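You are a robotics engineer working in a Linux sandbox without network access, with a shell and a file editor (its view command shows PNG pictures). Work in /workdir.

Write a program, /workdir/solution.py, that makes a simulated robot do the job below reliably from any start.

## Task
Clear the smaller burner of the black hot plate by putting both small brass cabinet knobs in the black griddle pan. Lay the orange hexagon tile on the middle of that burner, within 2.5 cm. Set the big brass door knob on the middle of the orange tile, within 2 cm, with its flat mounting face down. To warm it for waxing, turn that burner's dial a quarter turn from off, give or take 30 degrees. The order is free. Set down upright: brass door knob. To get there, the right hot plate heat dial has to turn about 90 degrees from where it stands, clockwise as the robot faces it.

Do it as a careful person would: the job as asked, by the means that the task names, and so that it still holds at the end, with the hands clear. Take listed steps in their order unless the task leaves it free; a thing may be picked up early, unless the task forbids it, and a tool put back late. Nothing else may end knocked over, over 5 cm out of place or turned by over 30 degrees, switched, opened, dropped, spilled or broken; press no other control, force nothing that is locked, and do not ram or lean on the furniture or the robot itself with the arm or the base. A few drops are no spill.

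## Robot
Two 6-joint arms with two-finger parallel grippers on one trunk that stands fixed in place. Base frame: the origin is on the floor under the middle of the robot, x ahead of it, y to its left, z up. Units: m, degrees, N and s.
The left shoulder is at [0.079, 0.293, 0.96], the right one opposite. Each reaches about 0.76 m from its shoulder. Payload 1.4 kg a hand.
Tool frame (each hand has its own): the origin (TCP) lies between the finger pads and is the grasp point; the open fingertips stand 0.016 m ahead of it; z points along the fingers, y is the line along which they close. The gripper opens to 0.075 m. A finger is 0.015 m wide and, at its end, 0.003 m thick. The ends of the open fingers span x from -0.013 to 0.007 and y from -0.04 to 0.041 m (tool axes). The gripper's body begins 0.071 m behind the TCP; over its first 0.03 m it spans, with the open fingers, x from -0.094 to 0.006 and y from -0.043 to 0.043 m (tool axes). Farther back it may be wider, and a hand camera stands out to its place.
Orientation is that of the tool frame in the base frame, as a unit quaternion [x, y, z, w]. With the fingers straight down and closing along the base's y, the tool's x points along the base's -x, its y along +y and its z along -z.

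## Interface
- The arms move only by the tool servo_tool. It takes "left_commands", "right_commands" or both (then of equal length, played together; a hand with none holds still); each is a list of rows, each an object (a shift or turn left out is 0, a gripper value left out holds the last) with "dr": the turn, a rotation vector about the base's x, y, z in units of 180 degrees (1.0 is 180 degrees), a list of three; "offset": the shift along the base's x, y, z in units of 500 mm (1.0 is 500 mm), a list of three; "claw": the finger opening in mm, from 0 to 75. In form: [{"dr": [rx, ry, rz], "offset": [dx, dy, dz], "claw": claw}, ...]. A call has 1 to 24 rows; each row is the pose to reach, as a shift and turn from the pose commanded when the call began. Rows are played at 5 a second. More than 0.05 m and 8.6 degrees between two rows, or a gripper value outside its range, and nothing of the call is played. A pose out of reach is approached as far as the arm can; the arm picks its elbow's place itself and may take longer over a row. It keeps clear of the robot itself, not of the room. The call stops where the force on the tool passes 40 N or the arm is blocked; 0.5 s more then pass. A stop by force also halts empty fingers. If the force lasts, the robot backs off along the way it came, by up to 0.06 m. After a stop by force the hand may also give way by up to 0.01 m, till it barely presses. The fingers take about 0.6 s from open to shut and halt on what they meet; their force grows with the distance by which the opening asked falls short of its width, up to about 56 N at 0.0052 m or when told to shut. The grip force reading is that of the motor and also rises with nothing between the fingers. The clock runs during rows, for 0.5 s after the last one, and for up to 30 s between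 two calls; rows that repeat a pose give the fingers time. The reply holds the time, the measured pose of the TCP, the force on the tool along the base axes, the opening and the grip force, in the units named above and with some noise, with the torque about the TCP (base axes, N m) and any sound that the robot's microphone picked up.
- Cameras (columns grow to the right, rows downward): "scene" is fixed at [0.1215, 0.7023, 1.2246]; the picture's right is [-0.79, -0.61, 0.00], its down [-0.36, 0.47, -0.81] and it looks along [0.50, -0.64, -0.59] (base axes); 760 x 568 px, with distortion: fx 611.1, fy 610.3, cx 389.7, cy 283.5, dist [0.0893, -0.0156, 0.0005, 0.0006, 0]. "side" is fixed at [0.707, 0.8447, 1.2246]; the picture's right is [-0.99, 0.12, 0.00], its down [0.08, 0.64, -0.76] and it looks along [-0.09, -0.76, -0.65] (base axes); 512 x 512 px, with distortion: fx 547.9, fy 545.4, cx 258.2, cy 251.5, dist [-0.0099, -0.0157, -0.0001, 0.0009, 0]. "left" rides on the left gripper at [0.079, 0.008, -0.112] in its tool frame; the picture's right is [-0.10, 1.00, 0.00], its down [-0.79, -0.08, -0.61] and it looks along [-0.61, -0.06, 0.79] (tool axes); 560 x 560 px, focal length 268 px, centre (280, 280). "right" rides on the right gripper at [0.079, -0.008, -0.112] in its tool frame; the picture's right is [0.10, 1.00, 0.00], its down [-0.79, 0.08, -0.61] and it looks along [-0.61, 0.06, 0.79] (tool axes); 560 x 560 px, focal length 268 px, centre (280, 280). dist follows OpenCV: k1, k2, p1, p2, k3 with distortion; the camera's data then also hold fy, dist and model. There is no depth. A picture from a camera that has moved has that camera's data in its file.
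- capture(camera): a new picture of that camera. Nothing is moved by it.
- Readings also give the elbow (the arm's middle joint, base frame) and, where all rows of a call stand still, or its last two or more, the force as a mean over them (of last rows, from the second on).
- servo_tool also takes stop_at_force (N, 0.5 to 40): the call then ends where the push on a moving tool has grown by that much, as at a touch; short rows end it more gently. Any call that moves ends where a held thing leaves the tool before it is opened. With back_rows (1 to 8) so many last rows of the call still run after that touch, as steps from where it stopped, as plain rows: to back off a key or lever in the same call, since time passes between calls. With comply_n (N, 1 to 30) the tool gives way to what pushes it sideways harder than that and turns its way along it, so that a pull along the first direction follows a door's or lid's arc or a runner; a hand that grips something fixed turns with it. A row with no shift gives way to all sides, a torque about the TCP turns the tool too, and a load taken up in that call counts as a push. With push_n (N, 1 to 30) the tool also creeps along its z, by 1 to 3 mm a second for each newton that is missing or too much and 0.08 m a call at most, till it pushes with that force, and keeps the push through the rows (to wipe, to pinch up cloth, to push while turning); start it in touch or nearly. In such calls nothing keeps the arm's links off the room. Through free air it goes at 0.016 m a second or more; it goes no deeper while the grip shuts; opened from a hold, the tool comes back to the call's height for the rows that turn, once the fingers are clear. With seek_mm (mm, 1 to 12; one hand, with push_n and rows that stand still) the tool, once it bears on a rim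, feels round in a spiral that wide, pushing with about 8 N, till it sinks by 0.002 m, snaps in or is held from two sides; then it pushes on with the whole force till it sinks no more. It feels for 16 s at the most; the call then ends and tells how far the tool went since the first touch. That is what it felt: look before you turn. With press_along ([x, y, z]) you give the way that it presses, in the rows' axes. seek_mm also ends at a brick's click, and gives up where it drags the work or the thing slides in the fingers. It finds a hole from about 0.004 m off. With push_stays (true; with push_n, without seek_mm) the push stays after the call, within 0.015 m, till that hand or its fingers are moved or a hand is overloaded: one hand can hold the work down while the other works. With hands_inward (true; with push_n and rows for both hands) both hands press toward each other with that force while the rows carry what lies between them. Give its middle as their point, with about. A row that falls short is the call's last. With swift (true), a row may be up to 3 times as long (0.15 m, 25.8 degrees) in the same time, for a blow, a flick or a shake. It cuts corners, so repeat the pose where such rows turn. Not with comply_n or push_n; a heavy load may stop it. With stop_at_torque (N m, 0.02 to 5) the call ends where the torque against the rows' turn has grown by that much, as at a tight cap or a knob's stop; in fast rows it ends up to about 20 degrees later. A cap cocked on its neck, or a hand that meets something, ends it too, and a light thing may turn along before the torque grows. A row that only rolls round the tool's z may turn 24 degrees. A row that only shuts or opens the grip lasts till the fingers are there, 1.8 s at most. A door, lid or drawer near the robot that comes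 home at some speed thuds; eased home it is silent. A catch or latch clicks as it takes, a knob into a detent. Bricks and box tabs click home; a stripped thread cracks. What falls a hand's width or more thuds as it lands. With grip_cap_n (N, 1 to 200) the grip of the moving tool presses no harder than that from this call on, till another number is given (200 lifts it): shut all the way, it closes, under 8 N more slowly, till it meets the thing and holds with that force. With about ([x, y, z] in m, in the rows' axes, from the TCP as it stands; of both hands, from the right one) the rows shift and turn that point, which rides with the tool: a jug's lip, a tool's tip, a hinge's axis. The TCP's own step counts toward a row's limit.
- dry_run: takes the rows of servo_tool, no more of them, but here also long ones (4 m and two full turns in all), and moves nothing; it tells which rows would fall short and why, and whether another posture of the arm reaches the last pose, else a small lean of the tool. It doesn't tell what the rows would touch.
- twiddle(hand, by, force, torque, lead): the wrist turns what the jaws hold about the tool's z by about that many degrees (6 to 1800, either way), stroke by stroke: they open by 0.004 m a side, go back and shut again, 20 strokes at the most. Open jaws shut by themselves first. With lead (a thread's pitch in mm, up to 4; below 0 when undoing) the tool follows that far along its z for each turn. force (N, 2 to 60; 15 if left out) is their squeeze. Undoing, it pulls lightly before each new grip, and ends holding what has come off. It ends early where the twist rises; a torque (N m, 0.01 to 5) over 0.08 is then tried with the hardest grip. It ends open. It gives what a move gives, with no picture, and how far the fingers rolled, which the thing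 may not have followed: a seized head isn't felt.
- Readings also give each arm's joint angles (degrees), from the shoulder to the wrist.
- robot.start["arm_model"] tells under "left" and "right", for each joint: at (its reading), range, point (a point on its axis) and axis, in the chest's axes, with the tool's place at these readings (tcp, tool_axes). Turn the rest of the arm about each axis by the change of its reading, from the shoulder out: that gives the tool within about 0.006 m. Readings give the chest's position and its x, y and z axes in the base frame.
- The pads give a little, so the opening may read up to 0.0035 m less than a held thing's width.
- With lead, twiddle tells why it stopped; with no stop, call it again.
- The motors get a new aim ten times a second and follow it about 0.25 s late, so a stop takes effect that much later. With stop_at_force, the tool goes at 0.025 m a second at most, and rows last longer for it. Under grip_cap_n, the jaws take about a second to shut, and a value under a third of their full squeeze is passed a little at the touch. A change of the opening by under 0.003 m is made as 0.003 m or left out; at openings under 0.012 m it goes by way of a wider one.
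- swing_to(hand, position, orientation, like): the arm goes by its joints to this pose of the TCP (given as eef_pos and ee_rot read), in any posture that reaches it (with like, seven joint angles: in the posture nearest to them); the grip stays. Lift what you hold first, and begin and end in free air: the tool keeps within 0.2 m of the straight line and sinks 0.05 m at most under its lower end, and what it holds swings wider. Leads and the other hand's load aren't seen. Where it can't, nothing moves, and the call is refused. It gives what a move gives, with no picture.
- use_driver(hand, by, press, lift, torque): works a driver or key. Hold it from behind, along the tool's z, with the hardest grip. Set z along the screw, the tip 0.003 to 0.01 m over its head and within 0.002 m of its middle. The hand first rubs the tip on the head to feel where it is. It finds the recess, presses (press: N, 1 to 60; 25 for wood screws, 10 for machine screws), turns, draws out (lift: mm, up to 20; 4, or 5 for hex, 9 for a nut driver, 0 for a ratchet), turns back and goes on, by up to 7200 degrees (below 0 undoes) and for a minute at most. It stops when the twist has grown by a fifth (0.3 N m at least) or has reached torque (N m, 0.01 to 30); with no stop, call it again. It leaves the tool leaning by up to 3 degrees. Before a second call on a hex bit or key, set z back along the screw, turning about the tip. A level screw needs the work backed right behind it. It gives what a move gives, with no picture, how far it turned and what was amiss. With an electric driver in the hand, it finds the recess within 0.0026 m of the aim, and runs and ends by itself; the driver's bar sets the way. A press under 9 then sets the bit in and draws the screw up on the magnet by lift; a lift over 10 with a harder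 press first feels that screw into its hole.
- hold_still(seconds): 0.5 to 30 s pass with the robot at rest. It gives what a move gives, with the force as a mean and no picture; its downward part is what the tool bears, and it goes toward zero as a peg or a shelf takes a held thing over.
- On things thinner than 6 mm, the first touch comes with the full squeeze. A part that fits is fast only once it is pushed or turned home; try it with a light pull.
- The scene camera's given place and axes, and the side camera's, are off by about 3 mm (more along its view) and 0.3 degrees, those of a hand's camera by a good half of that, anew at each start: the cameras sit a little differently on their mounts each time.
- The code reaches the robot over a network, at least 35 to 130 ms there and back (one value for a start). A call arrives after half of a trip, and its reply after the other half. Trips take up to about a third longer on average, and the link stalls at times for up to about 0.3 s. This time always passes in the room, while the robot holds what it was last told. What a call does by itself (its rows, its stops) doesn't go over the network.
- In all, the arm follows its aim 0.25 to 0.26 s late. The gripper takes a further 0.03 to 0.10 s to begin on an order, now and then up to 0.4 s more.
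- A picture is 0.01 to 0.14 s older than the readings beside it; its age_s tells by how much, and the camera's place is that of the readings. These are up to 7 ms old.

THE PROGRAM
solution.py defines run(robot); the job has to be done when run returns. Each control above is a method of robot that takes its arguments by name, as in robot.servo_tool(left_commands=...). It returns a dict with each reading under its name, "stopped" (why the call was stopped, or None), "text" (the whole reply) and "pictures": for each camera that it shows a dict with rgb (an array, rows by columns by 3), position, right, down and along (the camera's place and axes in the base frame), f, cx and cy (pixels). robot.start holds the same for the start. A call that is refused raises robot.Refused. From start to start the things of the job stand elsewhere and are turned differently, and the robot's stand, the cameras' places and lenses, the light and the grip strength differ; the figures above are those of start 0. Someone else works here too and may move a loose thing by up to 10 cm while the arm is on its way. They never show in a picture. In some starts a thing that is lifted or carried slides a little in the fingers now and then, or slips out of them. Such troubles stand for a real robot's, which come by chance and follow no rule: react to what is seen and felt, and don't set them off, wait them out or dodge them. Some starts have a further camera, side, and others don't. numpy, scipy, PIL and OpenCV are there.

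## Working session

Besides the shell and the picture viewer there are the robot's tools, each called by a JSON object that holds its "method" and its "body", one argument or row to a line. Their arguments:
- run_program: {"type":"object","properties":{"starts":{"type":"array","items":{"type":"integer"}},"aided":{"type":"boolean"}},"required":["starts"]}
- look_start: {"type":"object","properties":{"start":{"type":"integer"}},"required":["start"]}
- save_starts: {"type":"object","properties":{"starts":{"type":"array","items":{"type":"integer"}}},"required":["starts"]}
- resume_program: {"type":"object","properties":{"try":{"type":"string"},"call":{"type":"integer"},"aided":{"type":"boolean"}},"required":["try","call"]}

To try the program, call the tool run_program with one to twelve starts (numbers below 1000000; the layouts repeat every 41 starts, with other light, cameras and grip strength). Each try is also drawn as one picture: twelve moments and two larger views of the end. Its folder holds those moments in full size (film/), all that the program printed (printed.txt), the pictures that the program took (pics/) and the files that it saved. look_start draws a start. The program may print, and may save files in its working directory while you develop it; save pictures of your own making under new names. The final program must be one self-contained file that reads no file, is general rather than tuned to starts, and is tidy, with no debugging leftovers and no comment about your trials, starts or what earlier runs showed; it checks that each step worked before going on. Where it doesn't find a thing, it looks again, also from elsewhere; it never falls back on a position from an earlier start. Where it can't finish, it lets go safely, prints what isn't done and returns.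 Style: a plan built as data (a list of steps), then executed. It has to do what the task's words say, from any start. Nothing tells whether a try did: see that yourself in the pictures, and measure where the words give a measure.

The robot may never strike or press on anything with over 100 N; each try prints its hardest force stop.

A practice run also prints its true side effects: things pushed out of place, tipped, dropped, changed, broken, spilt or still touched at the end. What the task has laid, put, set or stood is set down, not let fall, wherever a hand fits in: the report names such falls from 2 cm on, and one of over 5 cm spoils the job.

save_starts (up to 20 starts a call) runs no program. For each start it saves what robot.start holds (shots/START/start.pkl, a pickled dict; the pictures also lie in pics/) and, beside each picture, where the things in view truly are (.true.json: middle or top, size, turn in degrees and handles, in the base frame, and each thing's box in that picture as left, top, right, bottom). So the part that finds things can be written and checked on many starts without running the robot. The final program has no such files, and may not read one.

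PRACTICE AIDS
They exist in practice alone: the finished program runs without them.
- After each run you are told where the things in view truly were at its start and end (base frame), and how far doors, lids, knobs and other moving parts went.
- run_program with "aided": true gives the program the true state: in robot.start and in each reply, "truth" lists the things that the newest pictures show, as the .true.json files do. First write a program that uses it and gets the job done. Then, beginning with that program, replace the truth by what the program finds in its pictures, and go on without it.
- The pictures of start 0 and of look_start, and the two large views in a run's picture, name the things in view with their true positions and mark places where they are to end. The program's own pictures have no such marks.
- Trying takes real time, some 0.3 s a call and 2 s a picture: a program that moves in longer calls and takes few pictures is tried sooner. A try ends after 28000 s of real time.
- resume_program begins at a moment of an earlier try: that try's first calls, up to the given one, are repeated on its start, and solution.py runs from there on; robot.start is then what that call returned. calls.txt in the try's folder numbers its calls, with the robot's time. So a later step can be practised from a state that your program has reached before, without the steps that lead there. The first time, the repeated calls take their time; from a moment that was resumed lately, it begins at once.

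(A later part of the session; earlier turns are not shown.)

```bash
cd /workdir/dev; cat p1.py p2.py p3.py
```

```text
"""Clear the small burner, lay the tile on it, stand the door knob on the tile and turn the burner's dial.

Lengths are in metres and angles in degrees. Positions are in the robot's base frame unless said otherwise.
"""
from dataclasses import dataclass

import cv2
import numpy as np
from scipy.spatial.transform import Rotation

X, Y, Z = np.eye(3)


class Trouble(Exception):
    """A step did not go as planned."""


# ---------------------------------------------------------------- geometry and arm kinematics

SIDES = {"left": 1, "right": -1}
UPPER_ARM, FOREARM, WRIST_LINK, WRIST_KINK = 0.264, 0.2522, 0.074, 13.76
WRIST_TO_TCP = np.array([0.044, 0.0, 0.1663])
JOINT_LOW = np.array([-100.0, -85.0, 7.0, -86.0, -86.0, -116.0])
JOINT_HIGH = np.array([100.0, 116.5, 135.0, 86.0, 86.0, 116.0])


def turn(axis, degrees):
    """Rotation matrices about axis 0, 1 or 2, one for each angle."""
    angle = np.radians(degrees)
    matrix = np.zeros(np.shape(angle) + (3, 3))
    i, j = (axis + 1) % 3, (axis + 2) % 3
    matrix[..., axis, axis] = 1
    matrix[..., i, i] = matrix[..., j, j] = np.cos(angle)
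    matrix[..., j, i] = np.sin(angle)
    matrix[..., i, j] = -np.sin(angle)
    return matrix


def spin(vector):
    """The rotation matrix of a rotation vector in degrees."""
    return Rotation.from_rotvec(vector, degrees=True).as_matrix()


def spin_between(start, end):
    """The rotation vector in degrees that turns the axes start into the axes end."""
    return Rotation.from_matrix(end @ np.swapaxes(start, -1, -2)).as_rotvec(degrees=True)


def attitude(heading, pitch, roll=0.0):
    """Tool axes for fingers that point along heading, pitch below level; at roll 0 they close level."""
    return turn(2, heading) @ turn(1, 90 + np.asarray(pitch)) @ turn(2, roll)


def level(heading):
    return turn(2, heading)[..., 0]


def heading_of(vector):
    return np.degrees(np.arctan2(vector[..., 1], vector[..., 0]))


def flat_distance(a, b):
    return np.linalg.norm((np.asarray(a) - b)[..., :2], axis=-1)


def arm_base(side):
    return np.array([0.06, 0.3 * SIDES[side], 0.96])


def skeleton(side, joints):
    """Shoulder, elbow, first wrist joint, second wrist joint and the tool's axes."""
    swivel, lift, bend, nod, wag, roll = np.moveaxis(np.asarray(joints, float), -1, 0)
    plane = turn(2, swivel)
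    hand = plane @ turn(1, lift + bend + WRIST_KINK + nod)
    shoulder = arm_base(side) + 0.02 * plane[..., 0]
    elbow = shoulder + UPPER_ARM * (plane @ turn(1, lift))[..., 2]
    wrist = elbow + FOREARM * (plane @ turn(1, lift + bend))[..., 2]
    return shoulder, elbow, wrist, wrist + WRIST_LINK * hand[..., 2], hand @ turn(0, wag) @ turn(2, roll)


def forward(side, joints):
    """The TCP and the tool's axes at these joint angles."""
    *_, wrist, axes = skeleton(side, joints)
    return wrist + axes @ WRIST_TO_TCP, axes


def inverse(side, tcp, axes, offset):
    """The joint angles that come nearest to tool poses, and how much farther the arm could reach (below 0: too far).

    The joints' ranges are shifted by the offset.
    """
    wrist = tcp - axes @ WRIST_TO_TCP - arm_base(side)
    swivel = heading_of(wrist)
    rest = turn(2, -swivel) @ axes
    slope = np.arctan2(rest[..., 0, 2], rest[..., 2, 2]) % (2 * np.pi)
    wag = -np.arcsin(np.clip(rest[..., 1, 2], -1, 1))
    roll = np.arctan2(rest[..., 1, 0], rest[..., 1, 1])
    out = np.hypot(wrist[..., 0], wrist[..., 1]) - 0.02 - WRIST_LINK * np.sin(slope)
    up = wrist[..., 2] - WRIST_LINK * np.cos(slope)
    span, aim = np.hypot(out, up), np.arctan2(out, up) % (2 * np.pi)
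    lowest, straightest = np.radians([JOINT_HIGH[1] + offset[1], JOINT_LOW[2] + offset[2]])
    bend = np.arccos(np.clip((span ** 2 - UPPER_ARM ** 2 - FOREARM ** 2) / (2 * UPPER_ARM * FOREARM), -1, np.cos(straightest)))
    lift = aim - np.arctan2(FOREARM * np.sin(bend), UPPER_ARM + FOREARM * np.cos(bend))
    beyond_elbow = out - UPPER_ARM * np.sin(lowest), up - UPPER_ARM * np.cos(lowest)
    bend = np.where(lift > lowest, np.arctan2(*beyond_elbow) % (2 * np.pi) - lowest, bend)
    lift = np.minimum(lift, lowest)
    nod = slope - lift - bend - np.radians(WRIST_KINK)
    spare = np.where(aim > lowest, FOREARM - np.hypot(*beyond_elbow), UPPER_ARM + FOREARM - span)
    return np.stack([swivel, *np.degrees([lift, bend, nod, wag, roll])], -1), spare


# ---------------------------------------------------------------- pictures

NEAR, FAR, ALL_ROUND = 1, -1, 0
DARK, BRIGHT, EITHER = 1, -1, 0
SHAPE_DOUBT, MARK_DOUBT = 0.0012, 0.003


class View:
    """A picture without lens distortion, its camera's place (eye) and axes (right, down, along as columns)."""

    def __init__(self, picture):
        self.focal = np.array([picture["f"], picture.get("fy", picture["f"])])
        self.middle = np.array([picture["cx"], picture["cy"]]) - 0.5
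        lens = np.array([[self.focal[0], 0, self.middle[0]], [0, self.focal[1], self.middle[1]], [0, 0, 1]])
        dist = np.array(picture.get("dist", np.zeros(5)), float)
        rgb = np.ascontiguousarray(picture["rgb"][..., :3], np.uint8)
        self.size = np.array(rgb.shape[1::-1])
        inside = cv2.undistort(np.full(rgb.shape[:2], 255, np.uint8), lens, dist) // 250
        self.free = cv2.erode(inside, np.ones((7, 7), np.uint8), borderValue=0)
        self.eye = np.array(picture["position"], float)
        self.axes = Rotation.from_matrix(np.transpose([picture["right"], picture["down"], picture["along"]])).as_matrix()
        rgb = cv2.GaussianBlur(cv2.undistort(rgb, lens, dist).astype(np.float32), (0, 0), 0.6)
        self.tone = np.sqrt(rgb.mean(-1) + 4)
        self.colours = self.colour_maps(rgb); self.rgb = rgb
        self.plain = (1 - sum(self.colours.values())) * (rgb.max(-1) < 240)

    @staticmethod
    def colour_maps(rgb):
        """How surely each pixel is brass or orange, once the light's colour cast is taken out."""
        high = rgb.max(-1)
        grey = (high < 245) & (high - rgb.min(-1) < 0.33 * high)
        white = rgb[grey & (high >= np.percentile(high[grey], 75))].mean(0)
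        red, green, blue = np.moveaxis(rgb / white, -1, 0)
        warm = np.clip(((red - blue) / (red + 0.08) - 0.16) / 0.24, 0, 1)
        yellow = np.clip(((green - blue) / np.maximum(red - blue, 0.01) - 0.42) / 0.14, 0, 1)
        return {"brass": warm * yellow * (green < 1.05 * red), "orange": warm * (1 - yellow) * (green > 0.3 * red)}

    def pixels(self, points, eye=None, axes=None):
        """Where points show; those behind the camera land far outside the picture."""
        local = (points - (self.eye if eye is None else eye)) @ (self.axes if axes is None else axes)
        depth = local[..., 2:]
        return np.where(depth > 0.01, local[..., :2] / np.maximum(depth, 0.01) * self.focal + self.middle, -1e4)

    def rays(self, pixels):
        flat = (pixels - self.middle) / self.focal
        return np.concatenate([flat, np.ones_like(flat[..., :1])], -1) @ self.axes.T

    def at_height(self, pixel, height):
        ray = self.rays(pixel)
        return self.eye + ray * (height - self.eye[2]) / min(ray[2], -1e-3)

    def sample(self, image, pixels):
        """The image at these pixels; beyond the picture its border, which is never free."""
        column, row = np.moveaxis(np.clip(np.rint(pixels), 0, self.size - 1).astype(int), -1, 0)
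        return image[row, column]

    def cover(self, points):
        """Leave out what the convex hull of these points hides."""
        pixels = self.pixels(points)
        pixels = pixels[np.abs(pixels).max(-1) < 9e3]
        if len(pixels) > 2:
            cv2.fillConvexPoly(self.free, cv2.convexHull(pixels.astype(np.int32)), 0)

    def edge_field(self, blur):
        """For each pixel the way toward the brighter side, and the edge's way without that sign (angle doubled)."""
        grey = cv2.GaussianBlur(self.tone, (0, 0), 1.0)
        slope = (cv2.Sobel(grey, -1, 1, 0) + 1j * cv2.Sobel(grey, -1, 0, 1)) / 8
        way = slope / (np.abs(slope) + 1e-6)
        crest = cv2.Canny(np.int16(slope.real * 1000), np.int16(slope.imag * 1000), 60, 120, L2gradient=True) > 0
        strength = np.minimum(np.abs(slope), 0.5) * crest * self.free
        parts = np.stack([way * strength, way ** 2 * strength], -1).astype(np.complex64)
        return cv2.GaussianBlur(parts.view(np.float32), (0, 0), blur).view(np.complex64)

    def nearest_edges(self, marks, reach):
        """How far the best edge lies outside each traced mark, in pixels, and how much it counts."""
        steps = np.arange(-reach - 1, reach + 1.01, 0.5)
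        pixels, outward, contrast = marks[:, None, :2], marks[:, None, 2:4], marks[:, 4:5]
        profile = 0
        for shift in (-2, 0, 2):
            places = (pixels + steps[:, None] * outward + shift * outward[..., ::-1] * [-1, 1]).astype(np.float32)
            profile = profile + cv2.remap(self.tone, places, None, cv2.INTER_LINEAR, borderMode=cv2.BORDER_REPLICATE) / 3
        rise = profile[:, 2:] - profile[:, :-2]
        rise = np.where(contrast == EITHER, np.abs(rise), rise * contrast)
        before, here, after = rise[:, :-2], rise[:, 1:-1], rise[:, 2:]
        merit = here * (here >= before) * (here >= after) * np.exp(-0.5 * (steps[2:-2] / reach) ** 2)
        best = np.arange(len(marks)), merit.argmax(1)
        fine = 0.25 * (before[best] - after[best]) / np.minimum(before[best] - 2 * here[best] + after[best], -1e-6)
        found = merit[best] > 0
        return steps[2:-2][best[1]] + fine * found, np.clip((here[best] - 0.12) / 0.4, 0, 1) * found


def grid(*axes):
    return np.stack(np.meshgrid(*axes, indexing="ij"), -1).reshape(-1, len(axes))


def circle(radius, height=0.0, count=16):
    return radius * level(np.arange(count) * 360 / count) + height * Z


def rectangle(front, back, right, left, height=0.0):
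    return np.array([(front, right, height), (back, right, height), (back, left, height), (front, left, height)])


def placed(points, poses):
    """Points of a thing's own frame, for poses given as x, y, z and heading."""
    poses = np.asarray(poses, float)
    return points @ np.swapaxes(turn(2, poses[..., 3]), -1, -2) + poses[..., None, :3]


def outline(corners, shows=ALL_ROUND, inside=EITHER, spacing=0.01, closed=True):
    """Marks along a level polygon that runs anticlockwise.

    Each holds a point, one just ahead of it, on which side of the thing it shows and how the inside looks.
    """
    corners = np.asarray(corners, float)
    marks = []
    for start, end in list(zip(corners, np.roll(corners, -1, 0)))[:None if closed else -1]:
        length = np.linalg.norm(end - start)
        count = max(int(length / spacing), 1)
        for part in (np.arange(count) + 0.5) / count:
            point = start + part * (end - start)
            marks.append([*point, *(point + 0.0005 * (end - start) / length), shows, inside])
    return np.array(marks)


def trace(marks, poses, view, eye=None, axes=None):
    """For each pose and mark: its pixel (far outside if hidden), the way outward, the inside's look, pixels a metre."""
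    points, ahead = placed(marks[:, :3], poses), placed(marks[:, 3:6], poses)
    way, sight = ahead - points, (view.eye if eye is None else eye) - points
    shown = (way[..., 1] * sight[..., 0] - way[..., 0] * sight[..., 1]) * marks[:, 6] >= 0
    pixels = view.pixels(points, eye, axes)
    outward = (view.pixels(ahead, eye, axes) - pixels)[..., ::-1] * [-1, 1]
    outward /= np.linalg.norm(outward, axis=-1, keepdims=True) + 1e-9
    return np.dstack([np.where(shown[..., None], pixels, -1e4), outward, np.broadcast_to(marks[:, 7], shown.shape),
                      view.focal[0] / np.linalg.norm(sight, axis=-1)])


def edge_scores(views, draw, trials, blur):
    """For each trial, how well the marks that draw(view, trials) traces lie on edges."""
    scores = np.zeros(len(trials))
    for view in views:
        ways = view.edge_field(blur)
        for batch in np.array_split(np.arange(len(trials)), len(trials) // 1000 + 1):
            marks = draw(view, trials[batch])
            back = marks[..., 2] - 1j * marks[..., 3]
            seen = view.sample(ways, marks[..., :2])
            match = np.where(marks[..., 4] == EITHER, seen[..., 1] * back ** 2, seen[..., 0] * back * marks[..., 4])
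            scores[batch] += match.real.sum(-1)
    return scores


def fit_edges(views, draw, prior, spread, guess, reaches=(6, 4, 2.5, 2)):
    """Fit values, with a prior and its covariance, so that the traced marks lie on edges.

    Returns the values, their covariance, how many marks found an edge and how many were in sight.
    """
    values = np.array(guess, float)
    firmness = np.linalg.inv(spread)
    nudges = np.sqrt(np.diag(spread)) / 100
    for reach in reaches:
        found = [np.zeros((0, len(values) + 3))]
        for view in views:
            marks = draw(view, values + np.r_[[0 * nudges], np.diag(nudges)])
            marks = marks[:, view.sample(view.free, marks[..., :2]).all(0)]
            if marks.size:
                slopes = ((marks[1:, :, :2] - marks[0, :, :2]) * marks[0, :, 2:4]).sum(-1).T / nudges
                found.append(np.column_stack([*view.nearest_edges(marks[0], reach + 1), marks[0, :, 5], slopes]))
        found = np.concatenate(found)
        misses, weights, scales, slopes = *found[:, :3].T, found[:, 3:]
        change = np.zeros(len(values))
        for width in np.maximum(reach / np.array([1, 2, 3, 3]), 1):
            trust = weights / (1 + ((misses - slopes @ change) / np.maximum(width, SHAPE_DOUBT * scales)) ** 2) ** 2
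            pull = slopes.T * trust / (1 + (MARK_DOUBT * scales) ** 2)
            covariance = np.linalg.inv(pull @ slopes + firmness)
            change = covariance @ (pull @ misses + firmness @ (prior - values))
        values = values + change
    return values, covariance, trust.sum(), len(trust)


# ---------------------------------------------------------------- clearance

BEAM_MIDDLE, BEAM_HALF = np.array([0.0, 0.0, 0.824]), np.array([0.15, 0.42, 0.028])


def hand_balls(opening):
    """Balls (x, y, z, radius; tool axes) that cover the hand, its camera first, with the room they should keep."""
    body = [(0.086, 0.0, -0.122, 0.021), (0.02, 0.0, -0.12, 0.01), (0.05, 0.0, -0.12, 0.01)]
    body += [(-0.044, 0.0, z, 0.036) for z in (-0.11, -0.15, -0.185)]
    body += [(x, y, z, 0.005) for x in (0.006, -0.044, -0.094) for y in (-0.043, 0, 0.043) for z in (-0.071, -0.09)]
    finger = np.array([(x, y, 0.016 - back, 0.04 * back) for back in (0.0, 0.012, 0.025, 0.04, 0.058, 0.076)
                       for x in (0.006, -0.008 - back / 2, -0.008 - back) for y in (0, 0.003 + 0.28 * back)])
    finger[:, 1] += opening / 2
    return np.r_[body, finger, finger * [1, -1, 1, 1]]


@dataclass
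class Solid:
    """An upright box (two half sizes), cylinder (one) or tube (with a hollow) that the arms keep clear of."""
    centre: np.ndarray
    half: tuple
    top: float
    heading: float = 0.0
    hollow: float = 0.0

    def rim_distance(self, points):
        """The level distance of points from the outline, below 0 inside."""
        local = (points - self.centre) @ turn(2, self.heading)[:, :2]
        if len(self.half) == 2:
            over = np.abs(local) - self.half
            return np.linalg.norm(np.maximum(over, 0), axis=-1) + np.minimum(over.max(-1), 0)
        radius = np.linalg.norm(local, axis=-1)
        return np.maximum(radius - self.half[0], self.hollow - radius) if self.hollow else radius - self.half[0]

    def distance(self, points):
        aside, above = self.rim_distance(points), points[..., 2] - self.top
        return np.hypot(np.maximum(aside, 0), np.maximum(above, 0)) + np.minimum(np.maximum(aside, above), 0)


def arm_balls(side, joints, balls):
    """The middles and radii of the balls on the tool, then of those that cover the arm up to the elbow."""
    _, elbow, wrist, knuckle, axes = skeleton(side, joints)
    tool = (knuckle + axes @ WRIST_TO_TCP)[..., None, :] + balls[:, :3] @ np.swapaxes(axes, -1, -2)
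    links = [(wrist + knuckle) / 2] + [wrist + (elbow - wrist) * part for part in np.linspace(0, 1, 5)]
    return np.concatenate([tool, np.stack(links, -2)], -2), np.r_[balls[:, 3], 0.045, 0.052, 0.04, 0.044, 0.052, 0.065]


def clearance(side, joints, balls, solids):
    """The least room between the arm, with these balls on its tool, and the solids."""
    points, radii = arm_balls(side, joints, balls)
    return np.min([(solid.distance(points) - radii).min(-1) for solid in solids], axis=0)


def body_clearance(side, joints, balls):
    """The least room to the beam that bears the arms, and between the hand's camera and the upper arm."""
    points, radii = arm_balls(side, joints, balls)
    beam = np.linalg.norm(np.maximum(np.abs(points - BEAM_MIDDLE) - BEAM_HALF, 0), axis=-1) - radii
    shoulder, elbow = skeleton(side, joints)[:2]
    upper_arm = np.linalg.norm(np.linspace(shoulder, elbow, 9) - points[..., 0, :], axis=-1).min(0) - 0.058
    return np.minimum(beam.min(-1), upper_arm)


def support(solids, points):
    """The height of the highest solid under points."""
    return np.max([np.where(solid.rim_distance(points) < 0, solid.top, -1) for solid in solids], axis=0)


def in_sight(points, eye, solids):
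    """Which points none of the solids hides from an eye."""
    way = eye - points
    rays = points + np.arange(0.01, 0.3, 0.01)[:, None, None] / np.maximum(np.linalg.norm(way, axis=-1, keepdims=True), 0.3) * way
    return np.min([solid.distance(rays).min(0) for solid in solids], axis=0) > -0.002
```

```bash
cd /workdir/dev; cat p4.py p5.py
```

```text
# ---------------------------------------------------------------- driving an arm

FRICTION_LAG = np.array([0.2, 0.8, 0.35, 0.3, 0.22, 0.22])
STILL = np.array([0.3, 0.3, 0.3, 0.4, 0.4, 0.5])
SOFTNESS = np.array([0.8, 0.8, 0.6, 4.0, 4.0, 4.0])


class Arm:
    """One arm, driven by its true joint angles: the read ones plus the offsets that the pictures reveal."""

    def __init__(self, robot, side):
        self.robot, self.side = robot, side
        self.reply = robot.start
        self.offset = np.zeros(6)
        self.sag = np.zeros(6)
        self.sense = np.zeros(6)
        self.load = 0.0
        self.body_gap = 0.014
        self.aim = self.read_pose()
        self.target = self.read_joints()

    def reading(self, name):
        return self.reply[f"{self.side}_{name}"]

    def read_pose(self):
        return np.array(self.reading("eef_pos")), Rotation.from_quat(self.reading("ee_rot")).as_matrix()

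    def read_joints(self):
        angles, mirror = self.reading("joint angles"), -SIDES[self.side]
        return np.array([mirror * angles[0], angles[1], angles[3] - WRIST_KINK, angles[4],
                         mirror * (angles[5] - 90), mirror * angles[6]])

    def opening(self):
        return self.reading("gripper_width")

    def joints(self):
        return self.read_joints() + self.offset

    def pose(self):
        """Where the TCP and the tool's axes truly are."""
        tcp, axes = self.read_pose()
        read_tcp, read_axes = forward(self.side, self.read_joints())
        true_tcp, true_axes = forward(self.side, self.joints())
        return tcp + true_tcp - read_tcp, true_axes @ read_axes.T @ axes

    def goal(self):
        """The pose that the arm was last sent to."""
        return forward(self.side, self.target + self.offset)

    def solve(self, tcp, axes):
        return inverse(self.side, tcp, axes, self.offset)[0]

    def room(self, joints, balls, solids):
        """The room that is left at these true joint angles. The robot guards its own body by the read ones."""
        return np.minimum(clearance(self.side, joints, balls, solids),
                          body_clearance(self.side, joints - self.offset, balls) - self.body_gap)

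    def halted(self, why):
        """Take up the thread where the arm has got to, and give up the move."""
        self.target, self.sense = self.read_joints(), np.zeros(6)
        self.aim = forward(self.side, self.target + self.sag)
        raise Trouble(f"the {self.side} arm {why}")

    def short_rows(self, path):
        """The same path, with further rows where a step would be too long."""
        path = np.r_[[self.target], path]
        tcp, axes = forward(self.side, path)
        lengths = np.maximum(np.linalg.norm(np.diff(tcp, axis=0), axis=1) / 0.036,
                             np.linalg.norm(spin_between(axes[:-1], axes[1:]), axis=1) / 7)
        return np.concatenate([np.linspace(start, end, int(length) + 2)[1:] for start, end, length in zip(path, path[1:], lengths)])

    def follow(self, path, claw=None, load=None, learn=True, **options):
        """Play true joint angles as rows, leading each joint by its friction, its sag and the load (N) taken on."""
        path, poses = self.short_rows(np.asarray(path) - self.offset), []
        loads = np.linspace(self.load, self.load if load is None else load, len(path) + 1)[1:]
        for target, self.load in zip(path, loads):
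            self.sense = np.clip(self.sense + (target - self.target) / STILL, -1, 1)
            self.target = target
            levers = (forward(self.side, target + np.degrees(0.001) * np.eye(6))[0] - forward(self.side, target)[0])[:, 2] / 0.001
            droop = self.sag + self.load * levers * SOFTNESS
            command = target + droop + FRICTION_LAG * self.sense
            command[2] = max(command[2], JOINT_LOW[2] - 1)
            command = np.clip(command, JOINT_LOW - 1.4, JOINT_HIGH + 1.4)
            poses.append(forward(self.side, command))
        for first in range(0, len(poses), 24):
            rows = [{"offset": ((tcp - self.aim[0]) / 0.5).tolist(), "dr": (spin_between(self.aim[1], axes) / 180).tolist()}
                    for tcp, axes in poses[first:first + 24]]
            if claw is not None:
                rows[0]["claw"] = float(claw) * 1000
            try:
                self.reply = self.robot.servo_tool(**{f"{self.side}_commands": rows}, **options)
            except self.robot.Refused as refusal:
                self.halted(f"may not move so: {refusal}")
            self.aim = poses[first + len(rows) - 1]
            if self.reply["stopped"]:
                self.halted(f"was stopped: {self.reply['stopped']}")
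            if "would meet" in self.reply["text"]:
                self.body_gap += 0.008
                self.halted("came too near the robot itself")
            if np.linalg.norm(self.read_pose()[0] - self.aim[0]) > 0.05:
                self.halted("fell short")
        if learn:
            lag = command - self.read_joints() - droop
            slack = FRICTION_LAG * (1 - np.abs(self.sense))
            surplus = lag - FRICTION_LAG * self.sense
            self.sag = self.sag + 0.5 * (surplus - np.clip(surplus, -slack, slack))

    def swing(self, *route, **options):
        """Go through these true joint angles, all joints in step."""
        path = []
        for start, end in zip([self.target + self.offset, *route], route):
            tcp, axes = forward(self.side, np.linspace(start, end, 21))
            rows = 20 * max(np.linalg.norm(np.diff(tcp, axis=0), axis=1).max() / 0.03,
                            np.linalg.norm(spin_between(axes[:-1], axes[1:]), axis=1).max() / 6.5)
            path.extend(start + eased(rows)[:, None] * (end - start))
        self.follow(path, **options)

    def straight(self, tcp, axes=None, step=0.008):
        """True joint angles along a straight line to a pose."""
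        start, start_axes = self.goal()
        twist = np.zeros(3) if axes is None else spin_between(start_axes, axes)
        parts = eased(max(np.linalg.norm(tcp - start) / step, np.linalg.norm(twist) / 4))[:, None]
        return self.solve(start + parts * (tcp - start), spin(parts * twist) @ start_axes)

    def glide(self, tcp, axes=None, step=0.008, **options):
        self.follow(self.straight(tcp, axes, step), **options)

    def settle(self, tcp, axes, tolerance=0.0015, limit=0.03, tries=4):
        """Take out what is left of the error, mostly with the light joints. Returns the last error."""
        for _ in range(tries):
            now, now_axes = self.pose()
            if np.linalg.norm(tcp - now) < tolerance:
                break
            if np.linalg.norm(tcp - now) > limit:
                raise Trouble(f"the {self.side} hand did not get to its place")
            joints = self.joints()
            base, base_axes = forward(self.side, joints)
            moved, moved_axes = forward(self.side, joints + 0.1 * np.eye(6))
            effect = np.c_[(moved - base) * 1000, spin_between(base_axes, moved_axes) * 0.6].T * 10
            error = np.r_[(tcp - now) * 1000, spin_between(now_axes, axes) * 0.6]
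            effort = np.diag([0.6, 2.0, 0.6, 0.3, 0.3, 0.2])
            change = np.linalg.lstsq(np.r_[effect, effort], np.r_[error, np.zeros(6)], rcond=None)[0]
            change = np.clip(change, -2.5, 2.5)
            self.target = self.read_joints()
            self.follow(joints + [[0.5], [1.0]] * change)
        return tcp - self.pose()[0]

    def grip(self, opening, force=200):
        self.follow([self.target + self.offset] * 4, claw=opening, learn=False, grip_cap_n=force)


def eased(rows):
    """Parts of a move, from just above 0 to 1, that slow down toward the end; none is longer than 1 / rows."""
    count = int(rows * 1.2) + 2
    speed = np.minimum(np.arange(count, 0, -1) / 3, 1) * np.minimum(np.arange(1, count + 1) / 2, 1)
    return np.cumsum(speed) / speed.sum()


# ---------------------------------------------------------------- the work place

# Heights are above the counter. The hot plate's own frame starts under the middle of its smaller burner,
# with x away from the dials and y toward the bigger burner.
COUNTER_HEIGHT = 0.44
PLATE_TOP, RING_TOP, BURNER_TOP, PAN_FLOOR, PAN_TOP = 0.0616, 0.0655, 0.075, 0.0795, 0.091
BURNER_RADIUS, RING_RADIUS, PAN_RADIUS, PAN_FLOOR_RADIUS = 0.0725, 0.0805, 0.125, 0.103
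BIG_BURNER = np.array([0.0, 0.25, 0.0])
PLATE_LID = rectangle(-0.1248, 0.1238, -0.124, 0.374, PLATE_TOP)
PLATE_FOOT = rectangle(-0.1348, 0.1217, -0.1226, 0.373, 0.0097)
DIAL_FOOT, DIAL_AXIS, DIAL_WIDTH = np.array([-0.138, 0.0, 0.0375]), np.array([0.977, 0.0, -0.21]), 0.034
DIAL_RIM = DIAL_FOOT + circle(0.016, count=24) @ turn(1, -78).T
LANDMARKS = {
    "plate": np.r_[outline(PLATE_LID, FAR, DARK), outline(PLATE_FOOT, NEAR, DARK, closed=False),
                   outline(PLATE_FOOT[[3, 0]], NEAR, BRIGHT, closed=False),
                   outline(circle(RING_RADIUS, RING_TOP, 72), NEAR, BRIGHT)],
    "dials": np.r_[outline(DIAL_RIM, inside=BRIGHT), outline(DIAL_RIM + BIG_BURNER, inside=BRIGHT)],
    "pan": np.r_[outline(circle(PAN_RADIUS, PAN_TOP, 72), FAR), outline(circle(PAN_RADIUS, PAN_TOP, 36), NEAR, BRIGHT, 1)],
    "counter": outline([0.9 * Y, 0 * Y], inside=BRIGHT, closed=False),
    "counter's end": outline([0 * X, 0.45 * X], inside=BRIGHT, closed=False),
}
# Where the poses of the landmarks and the errors of the cameras and joints stand among the fitted values.
SLOTS = {"plate": [0, 1, 2, 3], "dials": [0, 1, 2, 3], "pan": [4, 5, 2, 3], "counter": [6, 7, 2, 8], "counter's end": [6, 7, 2, 8],
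         "scene": np.arange(9, 15), "side": np.arange(15, 21), "left": np.arange(21, 27), "right": np.arange(27, 33),
         "left play": np.arange(33, 39), "right play": np.arange(39, 45)}
POSE_DOUBT = [0.015, 0.015, 0.003, 3.0, 0.01, 0.01, 0.01, 0.01, 1.0]
CAMERA_DOUBT = [0.004] * 3 + [0.3] * 3
JOINT_DOUBT = [1.5, 1.5, 2.0, 2.5, 2.5, 3.0]
JOINT_PLAY = [0.2, 0.2, 0.25, 0.35, 0.3, 0.3]
FIRST_SPREAD = np.diag(np.r_[POSE_DOUBT, 2 * CAMERA_DOUBT, 2 * JOINT_DOUBT, 2 * JOINT_PLAY] ** 2)


def joint_offsets(side, values):
    """What the true joint angles have beyond the read ones: a lasting part, and one that changes with the posture."""
    return values[..., SLOTS[side]] + values[..., SLOTS[f"{side} play"]]


def hand_hulls(opening):
    """Convex sets of points (tool axes) round the fingers and the gripper's body."""
    finger = np.array([[0.008, -0.001, 0.018], [-0.014, -0.001, 0.018], [0.008, 0.005, 0.018], [0.008, -0.001, -0.066],
                       [0.008, 0.03, -0.066], [0.008, 0.03, -0.05], [-0.085, -0.001, -0.055], [-0.085, 0.02, -0.055]])
    finger += opening / 2 * Y
    return [finger, finger * [1, -1, 1], grid([0.008, -0.09], [-0.058, 0.058], [-0.057, -0.085]),
            grid([0.0, -0.088], [-0.044, 0.044], [-0.08, -0.17])]


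class Site:
    """The hot plate, the pan and the counter, fitted together with the errors of the cameras and the joints."""

    def __init__(self, robot, arms):
        self.robot, self.arms = robot, arms
        self.values = np.zeros(len(FIRST_SPREAD))
        self.spread = FIRST_SPREAD.copy()
        self.last_looked = {side: arm.read_joints() for side, arm in arms.items()}
        self.fixed = [name for name in robot.start["pictures"] if name not in arms]

    def pose(self, landmark):
        return self.values[SLOTS[landmark]]

    def point(self, local, landmark="plate"):
        return placed(np.atleast_2d(local), self.pose(landmark)).reshape(np.shape(local))

    def local(self, points):
        """Points in the hot plate's own frame."""
        pose = self.pose("plate")
        return (points - pose[:3]) @ turn(2, pose[3])

    def solids(self):
        """What stands in the arms' way, by name. An oven with things on it adjoins the counter's right end."""
        _, _, floor, heading = self.pose("plate")
        along, pan = self.pose("counter")[3], self.pose("pan")[:3]
        return {
            "counter": Solid(self.point([0.26, 0.7, 0], "counter"), (0.26, 0.7), floor, along),
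            "oven": Solid(self.point([0.26, -0.3, 0], "counter"), (0.26, 0.3), floor + 0.3, along),
            "things on the oven": Solid(self.point([0.29, -0.3, 0], "counter"), (0.23, 0.295), floor + 0.47, along),
            "plate": Solid(self.point(PLATE_LID.mean(0)), tuple(np.ptp(PLATE_LID, axis=0)[:2] / 2), floor + PLATE_TOP, heading),
            "ring": Solid(self.point(0 * Z), (RING_RADIUS,), floor + RING_TOP),
            "burner": Solid(self.point(0 * Z), (BURNER_RADIUS,), floor + BURNER_TOP),
            "pan": Solid(pan, (PAN_FLOOR_RADIUS,), floor + PAN_FLOOR),
            "pan rim": Solid(pan, (PAN_RADIUS,), floor + PAN_TOP, hollow=PAN_FLOOR_RADIUS),
        }

    def view(self, camera, reply=None):
        """A new picture, placed as well as is known, with the arms masked out."""
        reply = reply or self.robot.capture(camera=camera)
        view = View(reply["pictures"][camera])
        view.camera, view.mount = camera, (view.eye, view.axes)
        if camera in self.arms:
            view.joints = self.arms[camera].read_joints()
            tcp, axes = forward(camera, view.joints)
            view.mount = (view.eye - tcp) @ axes, axes.T @ view.axes
        view.eye, view.axes = self.camera_pose(view, self.values)
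        for side, arm in self.arms.items():
            tcp, axes = arm.pose()
            for hull in hand_hulls(arm.opening()):
                view.cover(tcp + hull @ axes.T)
            if side != camera:
                bones = skeleton(side, arm.joints())[:4]
                for ends in zip(bones, bones[1:]):
                    view.cover((np.array(ends)[:, None] + 0.06 * np.r_[np.eye(3), -np.eye(3)]).reshape(-1, 3))
        view.plain *= view.free
        return view

    def camera_pose(self, view, values):
        eye, axes = view.mount
        if view.camera not in self.arms:
            errors = values[..., SLOTS[view.camera]]
            return eye + errors[..., :3], spin(errors[..., 3:]) @ axes
        tcp, tool = forward(view.camera, view.joints + joint_offsets(view.camera, values))
        return tcp + tool @ eye, tool @ axes

    def tracer(self, views, landmarks=LANDMARKS, thin=1):
        """A function that traces the landmarks in one of these views for trials of all the values."""
        screens = [self.solids()[name] for name in ("plate", "pan", "pan rim")]
        marks = {(view, name): LANDMARKS[name][in_sight(self.point(LANDMARKS[name][:, :3], name), view.eye, screens)][::thin]
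                 for view in views for name in landmarks}

        def draw(view, trials):
            eye, axes = self.camera_pose(view, trials)
            return np.concatenate([trace(marks[view, name], trials[:, SLOTS[name]], view, eye[:, None], axes)
                                   for name in landmarks], axis=1)
        return draw

    def adopt(self, values, spread, views):
        self.values, self.spread = values, spread
        for side, arm in self.arms.items():
            arm.offset = joint_offsets(side, values)
        for view in views:
            view.eye, view.axes = self.camera_pose(view, values)

    def align(self, views, landmarks, trials=5000):
        """Search as widely as the doubt goes for the values that explain these pictures, then fit them.

        Returns the share of the marks in sight that found their edge.
        """
        draw, sketch = self.tracer(views, landmarks), self.tracer(views, landmarks, thin=3)
        random, root = np.random.default_rng(0), np.linalg.cholesky(self.spread)
        steps = np.zeros((1, len(self.values)))
        for blur, width, kept in ((8, 1.2, 400), (4, 0.35, 150), (2.5, 0.18, 60), (1.5, 0.1, 30)):
            steps = steps[random.integers(len(steps), size=trials)] + width * random.normal(size=(trials, len(self.values)))
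            steps = steps[np.argsort(-edge_scores(views, sketch, self.values + steps @ root.T, blur))[:kept * trials // 5000]]
        fits = [fit_edges(views, draw, self.values, self.spread, self.values + root @ step) for step in (0 * steps[0], *steps[::3])]
        values, spread, found, sought = max(fits, key=lambda fit: fit[2] - np.square(np.linalg.solve(root, fit[0] - self.values)).sum() / 2)
        self.adopt(values, spread, views)
        return found / (sought + 10)

    def refit(self, views, landmarks):
        """Fit all values afresh to these views."""
        prior = np.where(np.arange(len(self.values)) < len(POSE_DOUBT), self.values, 0)
        self.adopt(*fit_edges(views, self.tracer(views, landmarks), prior, FIRST_SPREAD, self.values, (4, 3, 2))[:2], views)

    def search(self, views, landmark, places):
        """Put a landmark at that one of these places in the hot plate's frame where its outline shows best."""
        poses = np.c_[self.point(places), np.full(len(places), self.pose("plate")[3])]
        scores = edge_scores(views, lambda view, trials: trace(LANDMARKS[landmark], trials, view), poses, 1.5)
        self.values[SLOTS[landmark]] = poses[scores.argmax()]

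    def find_plate(self, views):
        body = np.r_[outline(PLATE_LID, FAR, DARK, 0.04), outline(PLATE_FOOT, NEAR, DARK, 0.04)]
        rings = np.r_[outline(circle(BURNER_RADIUS, BURNER_TOP, 12), spacing=1),
                      outline(circle(PAN_RADIUS, PAN_TOP) + BIG_BURNER, spacing=1)]
        poses = grid(np.arange(0.3, 0.85, 0.015), np.arange(-0.65, 0.5, 0.015), [COUNTER_HEIGHT], np.arange(-60, 61, 4))
        scores = edge_scores(views, lambda view, trials: trace(body, trials, view), poses, 5)
        best = np.argsort(-scores)[:3000]
        scores = scores[best] + edge_scores(views, lambda view, trials: trace(rings, trials, view), poses[best], 4)
        self.values[SLOTS["plate"]] = poses[best[scores.argmax()]]
        self.values[SLOTS["pan"][:2]] = self.point(BIG_BURNER)[:2]

    def survey(self, fixed, hands):
        """Find the landmarks and the joints' offsets from scratch. Returns whether the pictures bear them out."""
        self.adopt(np.zeros(len(FIRST_SPREAD)), FIRST_SPREAD.copy(), fixed + hands)
        self.find_plate(fixed)
        shares = [self.align([view], ["plate"]) for view in fixed]
        self.search(fixed, "pan", BIG_BURNER + grid(*[np.arange(-0.06, 0.061, 0.003)] * 2, [0]))
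        self.search(fixed, "counter", grid(np.arange(-0.45, -0.14, 0.002), [-0.3], [0]))
        self.refit(fixed, ["plate", "pan", "counter"])
        shares += [self.align([view for view in hands if view.camera == side], ["plate", "pan", "counter"]) for side in SIDES]
        self.search(fixed + hands, "counter's end", grid([self.local(self.pose("counter")[:3])[0]], np.arange(-0.8, -0.2, 0.002), [0]))
        self.refit(fixed + hands, LANDMARKS)
        return np.mean(shares) > 0.4

    def update(self, view, afresh=False):
        """Let a new picture of a hand's camera correct that arm's joint offsets; afresh, little is taken as known."""
        lasting, play = SLOTS[view.camera], SLOTS[f"{view.camera} play"]
        kept = np.ones(len(self.values))
        kept[play] = 0.8 * np.exp(-np.abs(view.joints - self.last_looked[view.camera]).max() / 30)
        self.values = kept * self.values
        self.spread = self.spread * np.outer(kept, kept) + FIRST_SPREAD * (1 - kept ** 2)
        self.spread[lasting, lasting] += afresh * np.square(JOINT_DOUBT) / 2
        self.last_looked[view.camera] = view.joints
        return self.align([view], LANDMARKS, 5000 if afresh else 2000)
```

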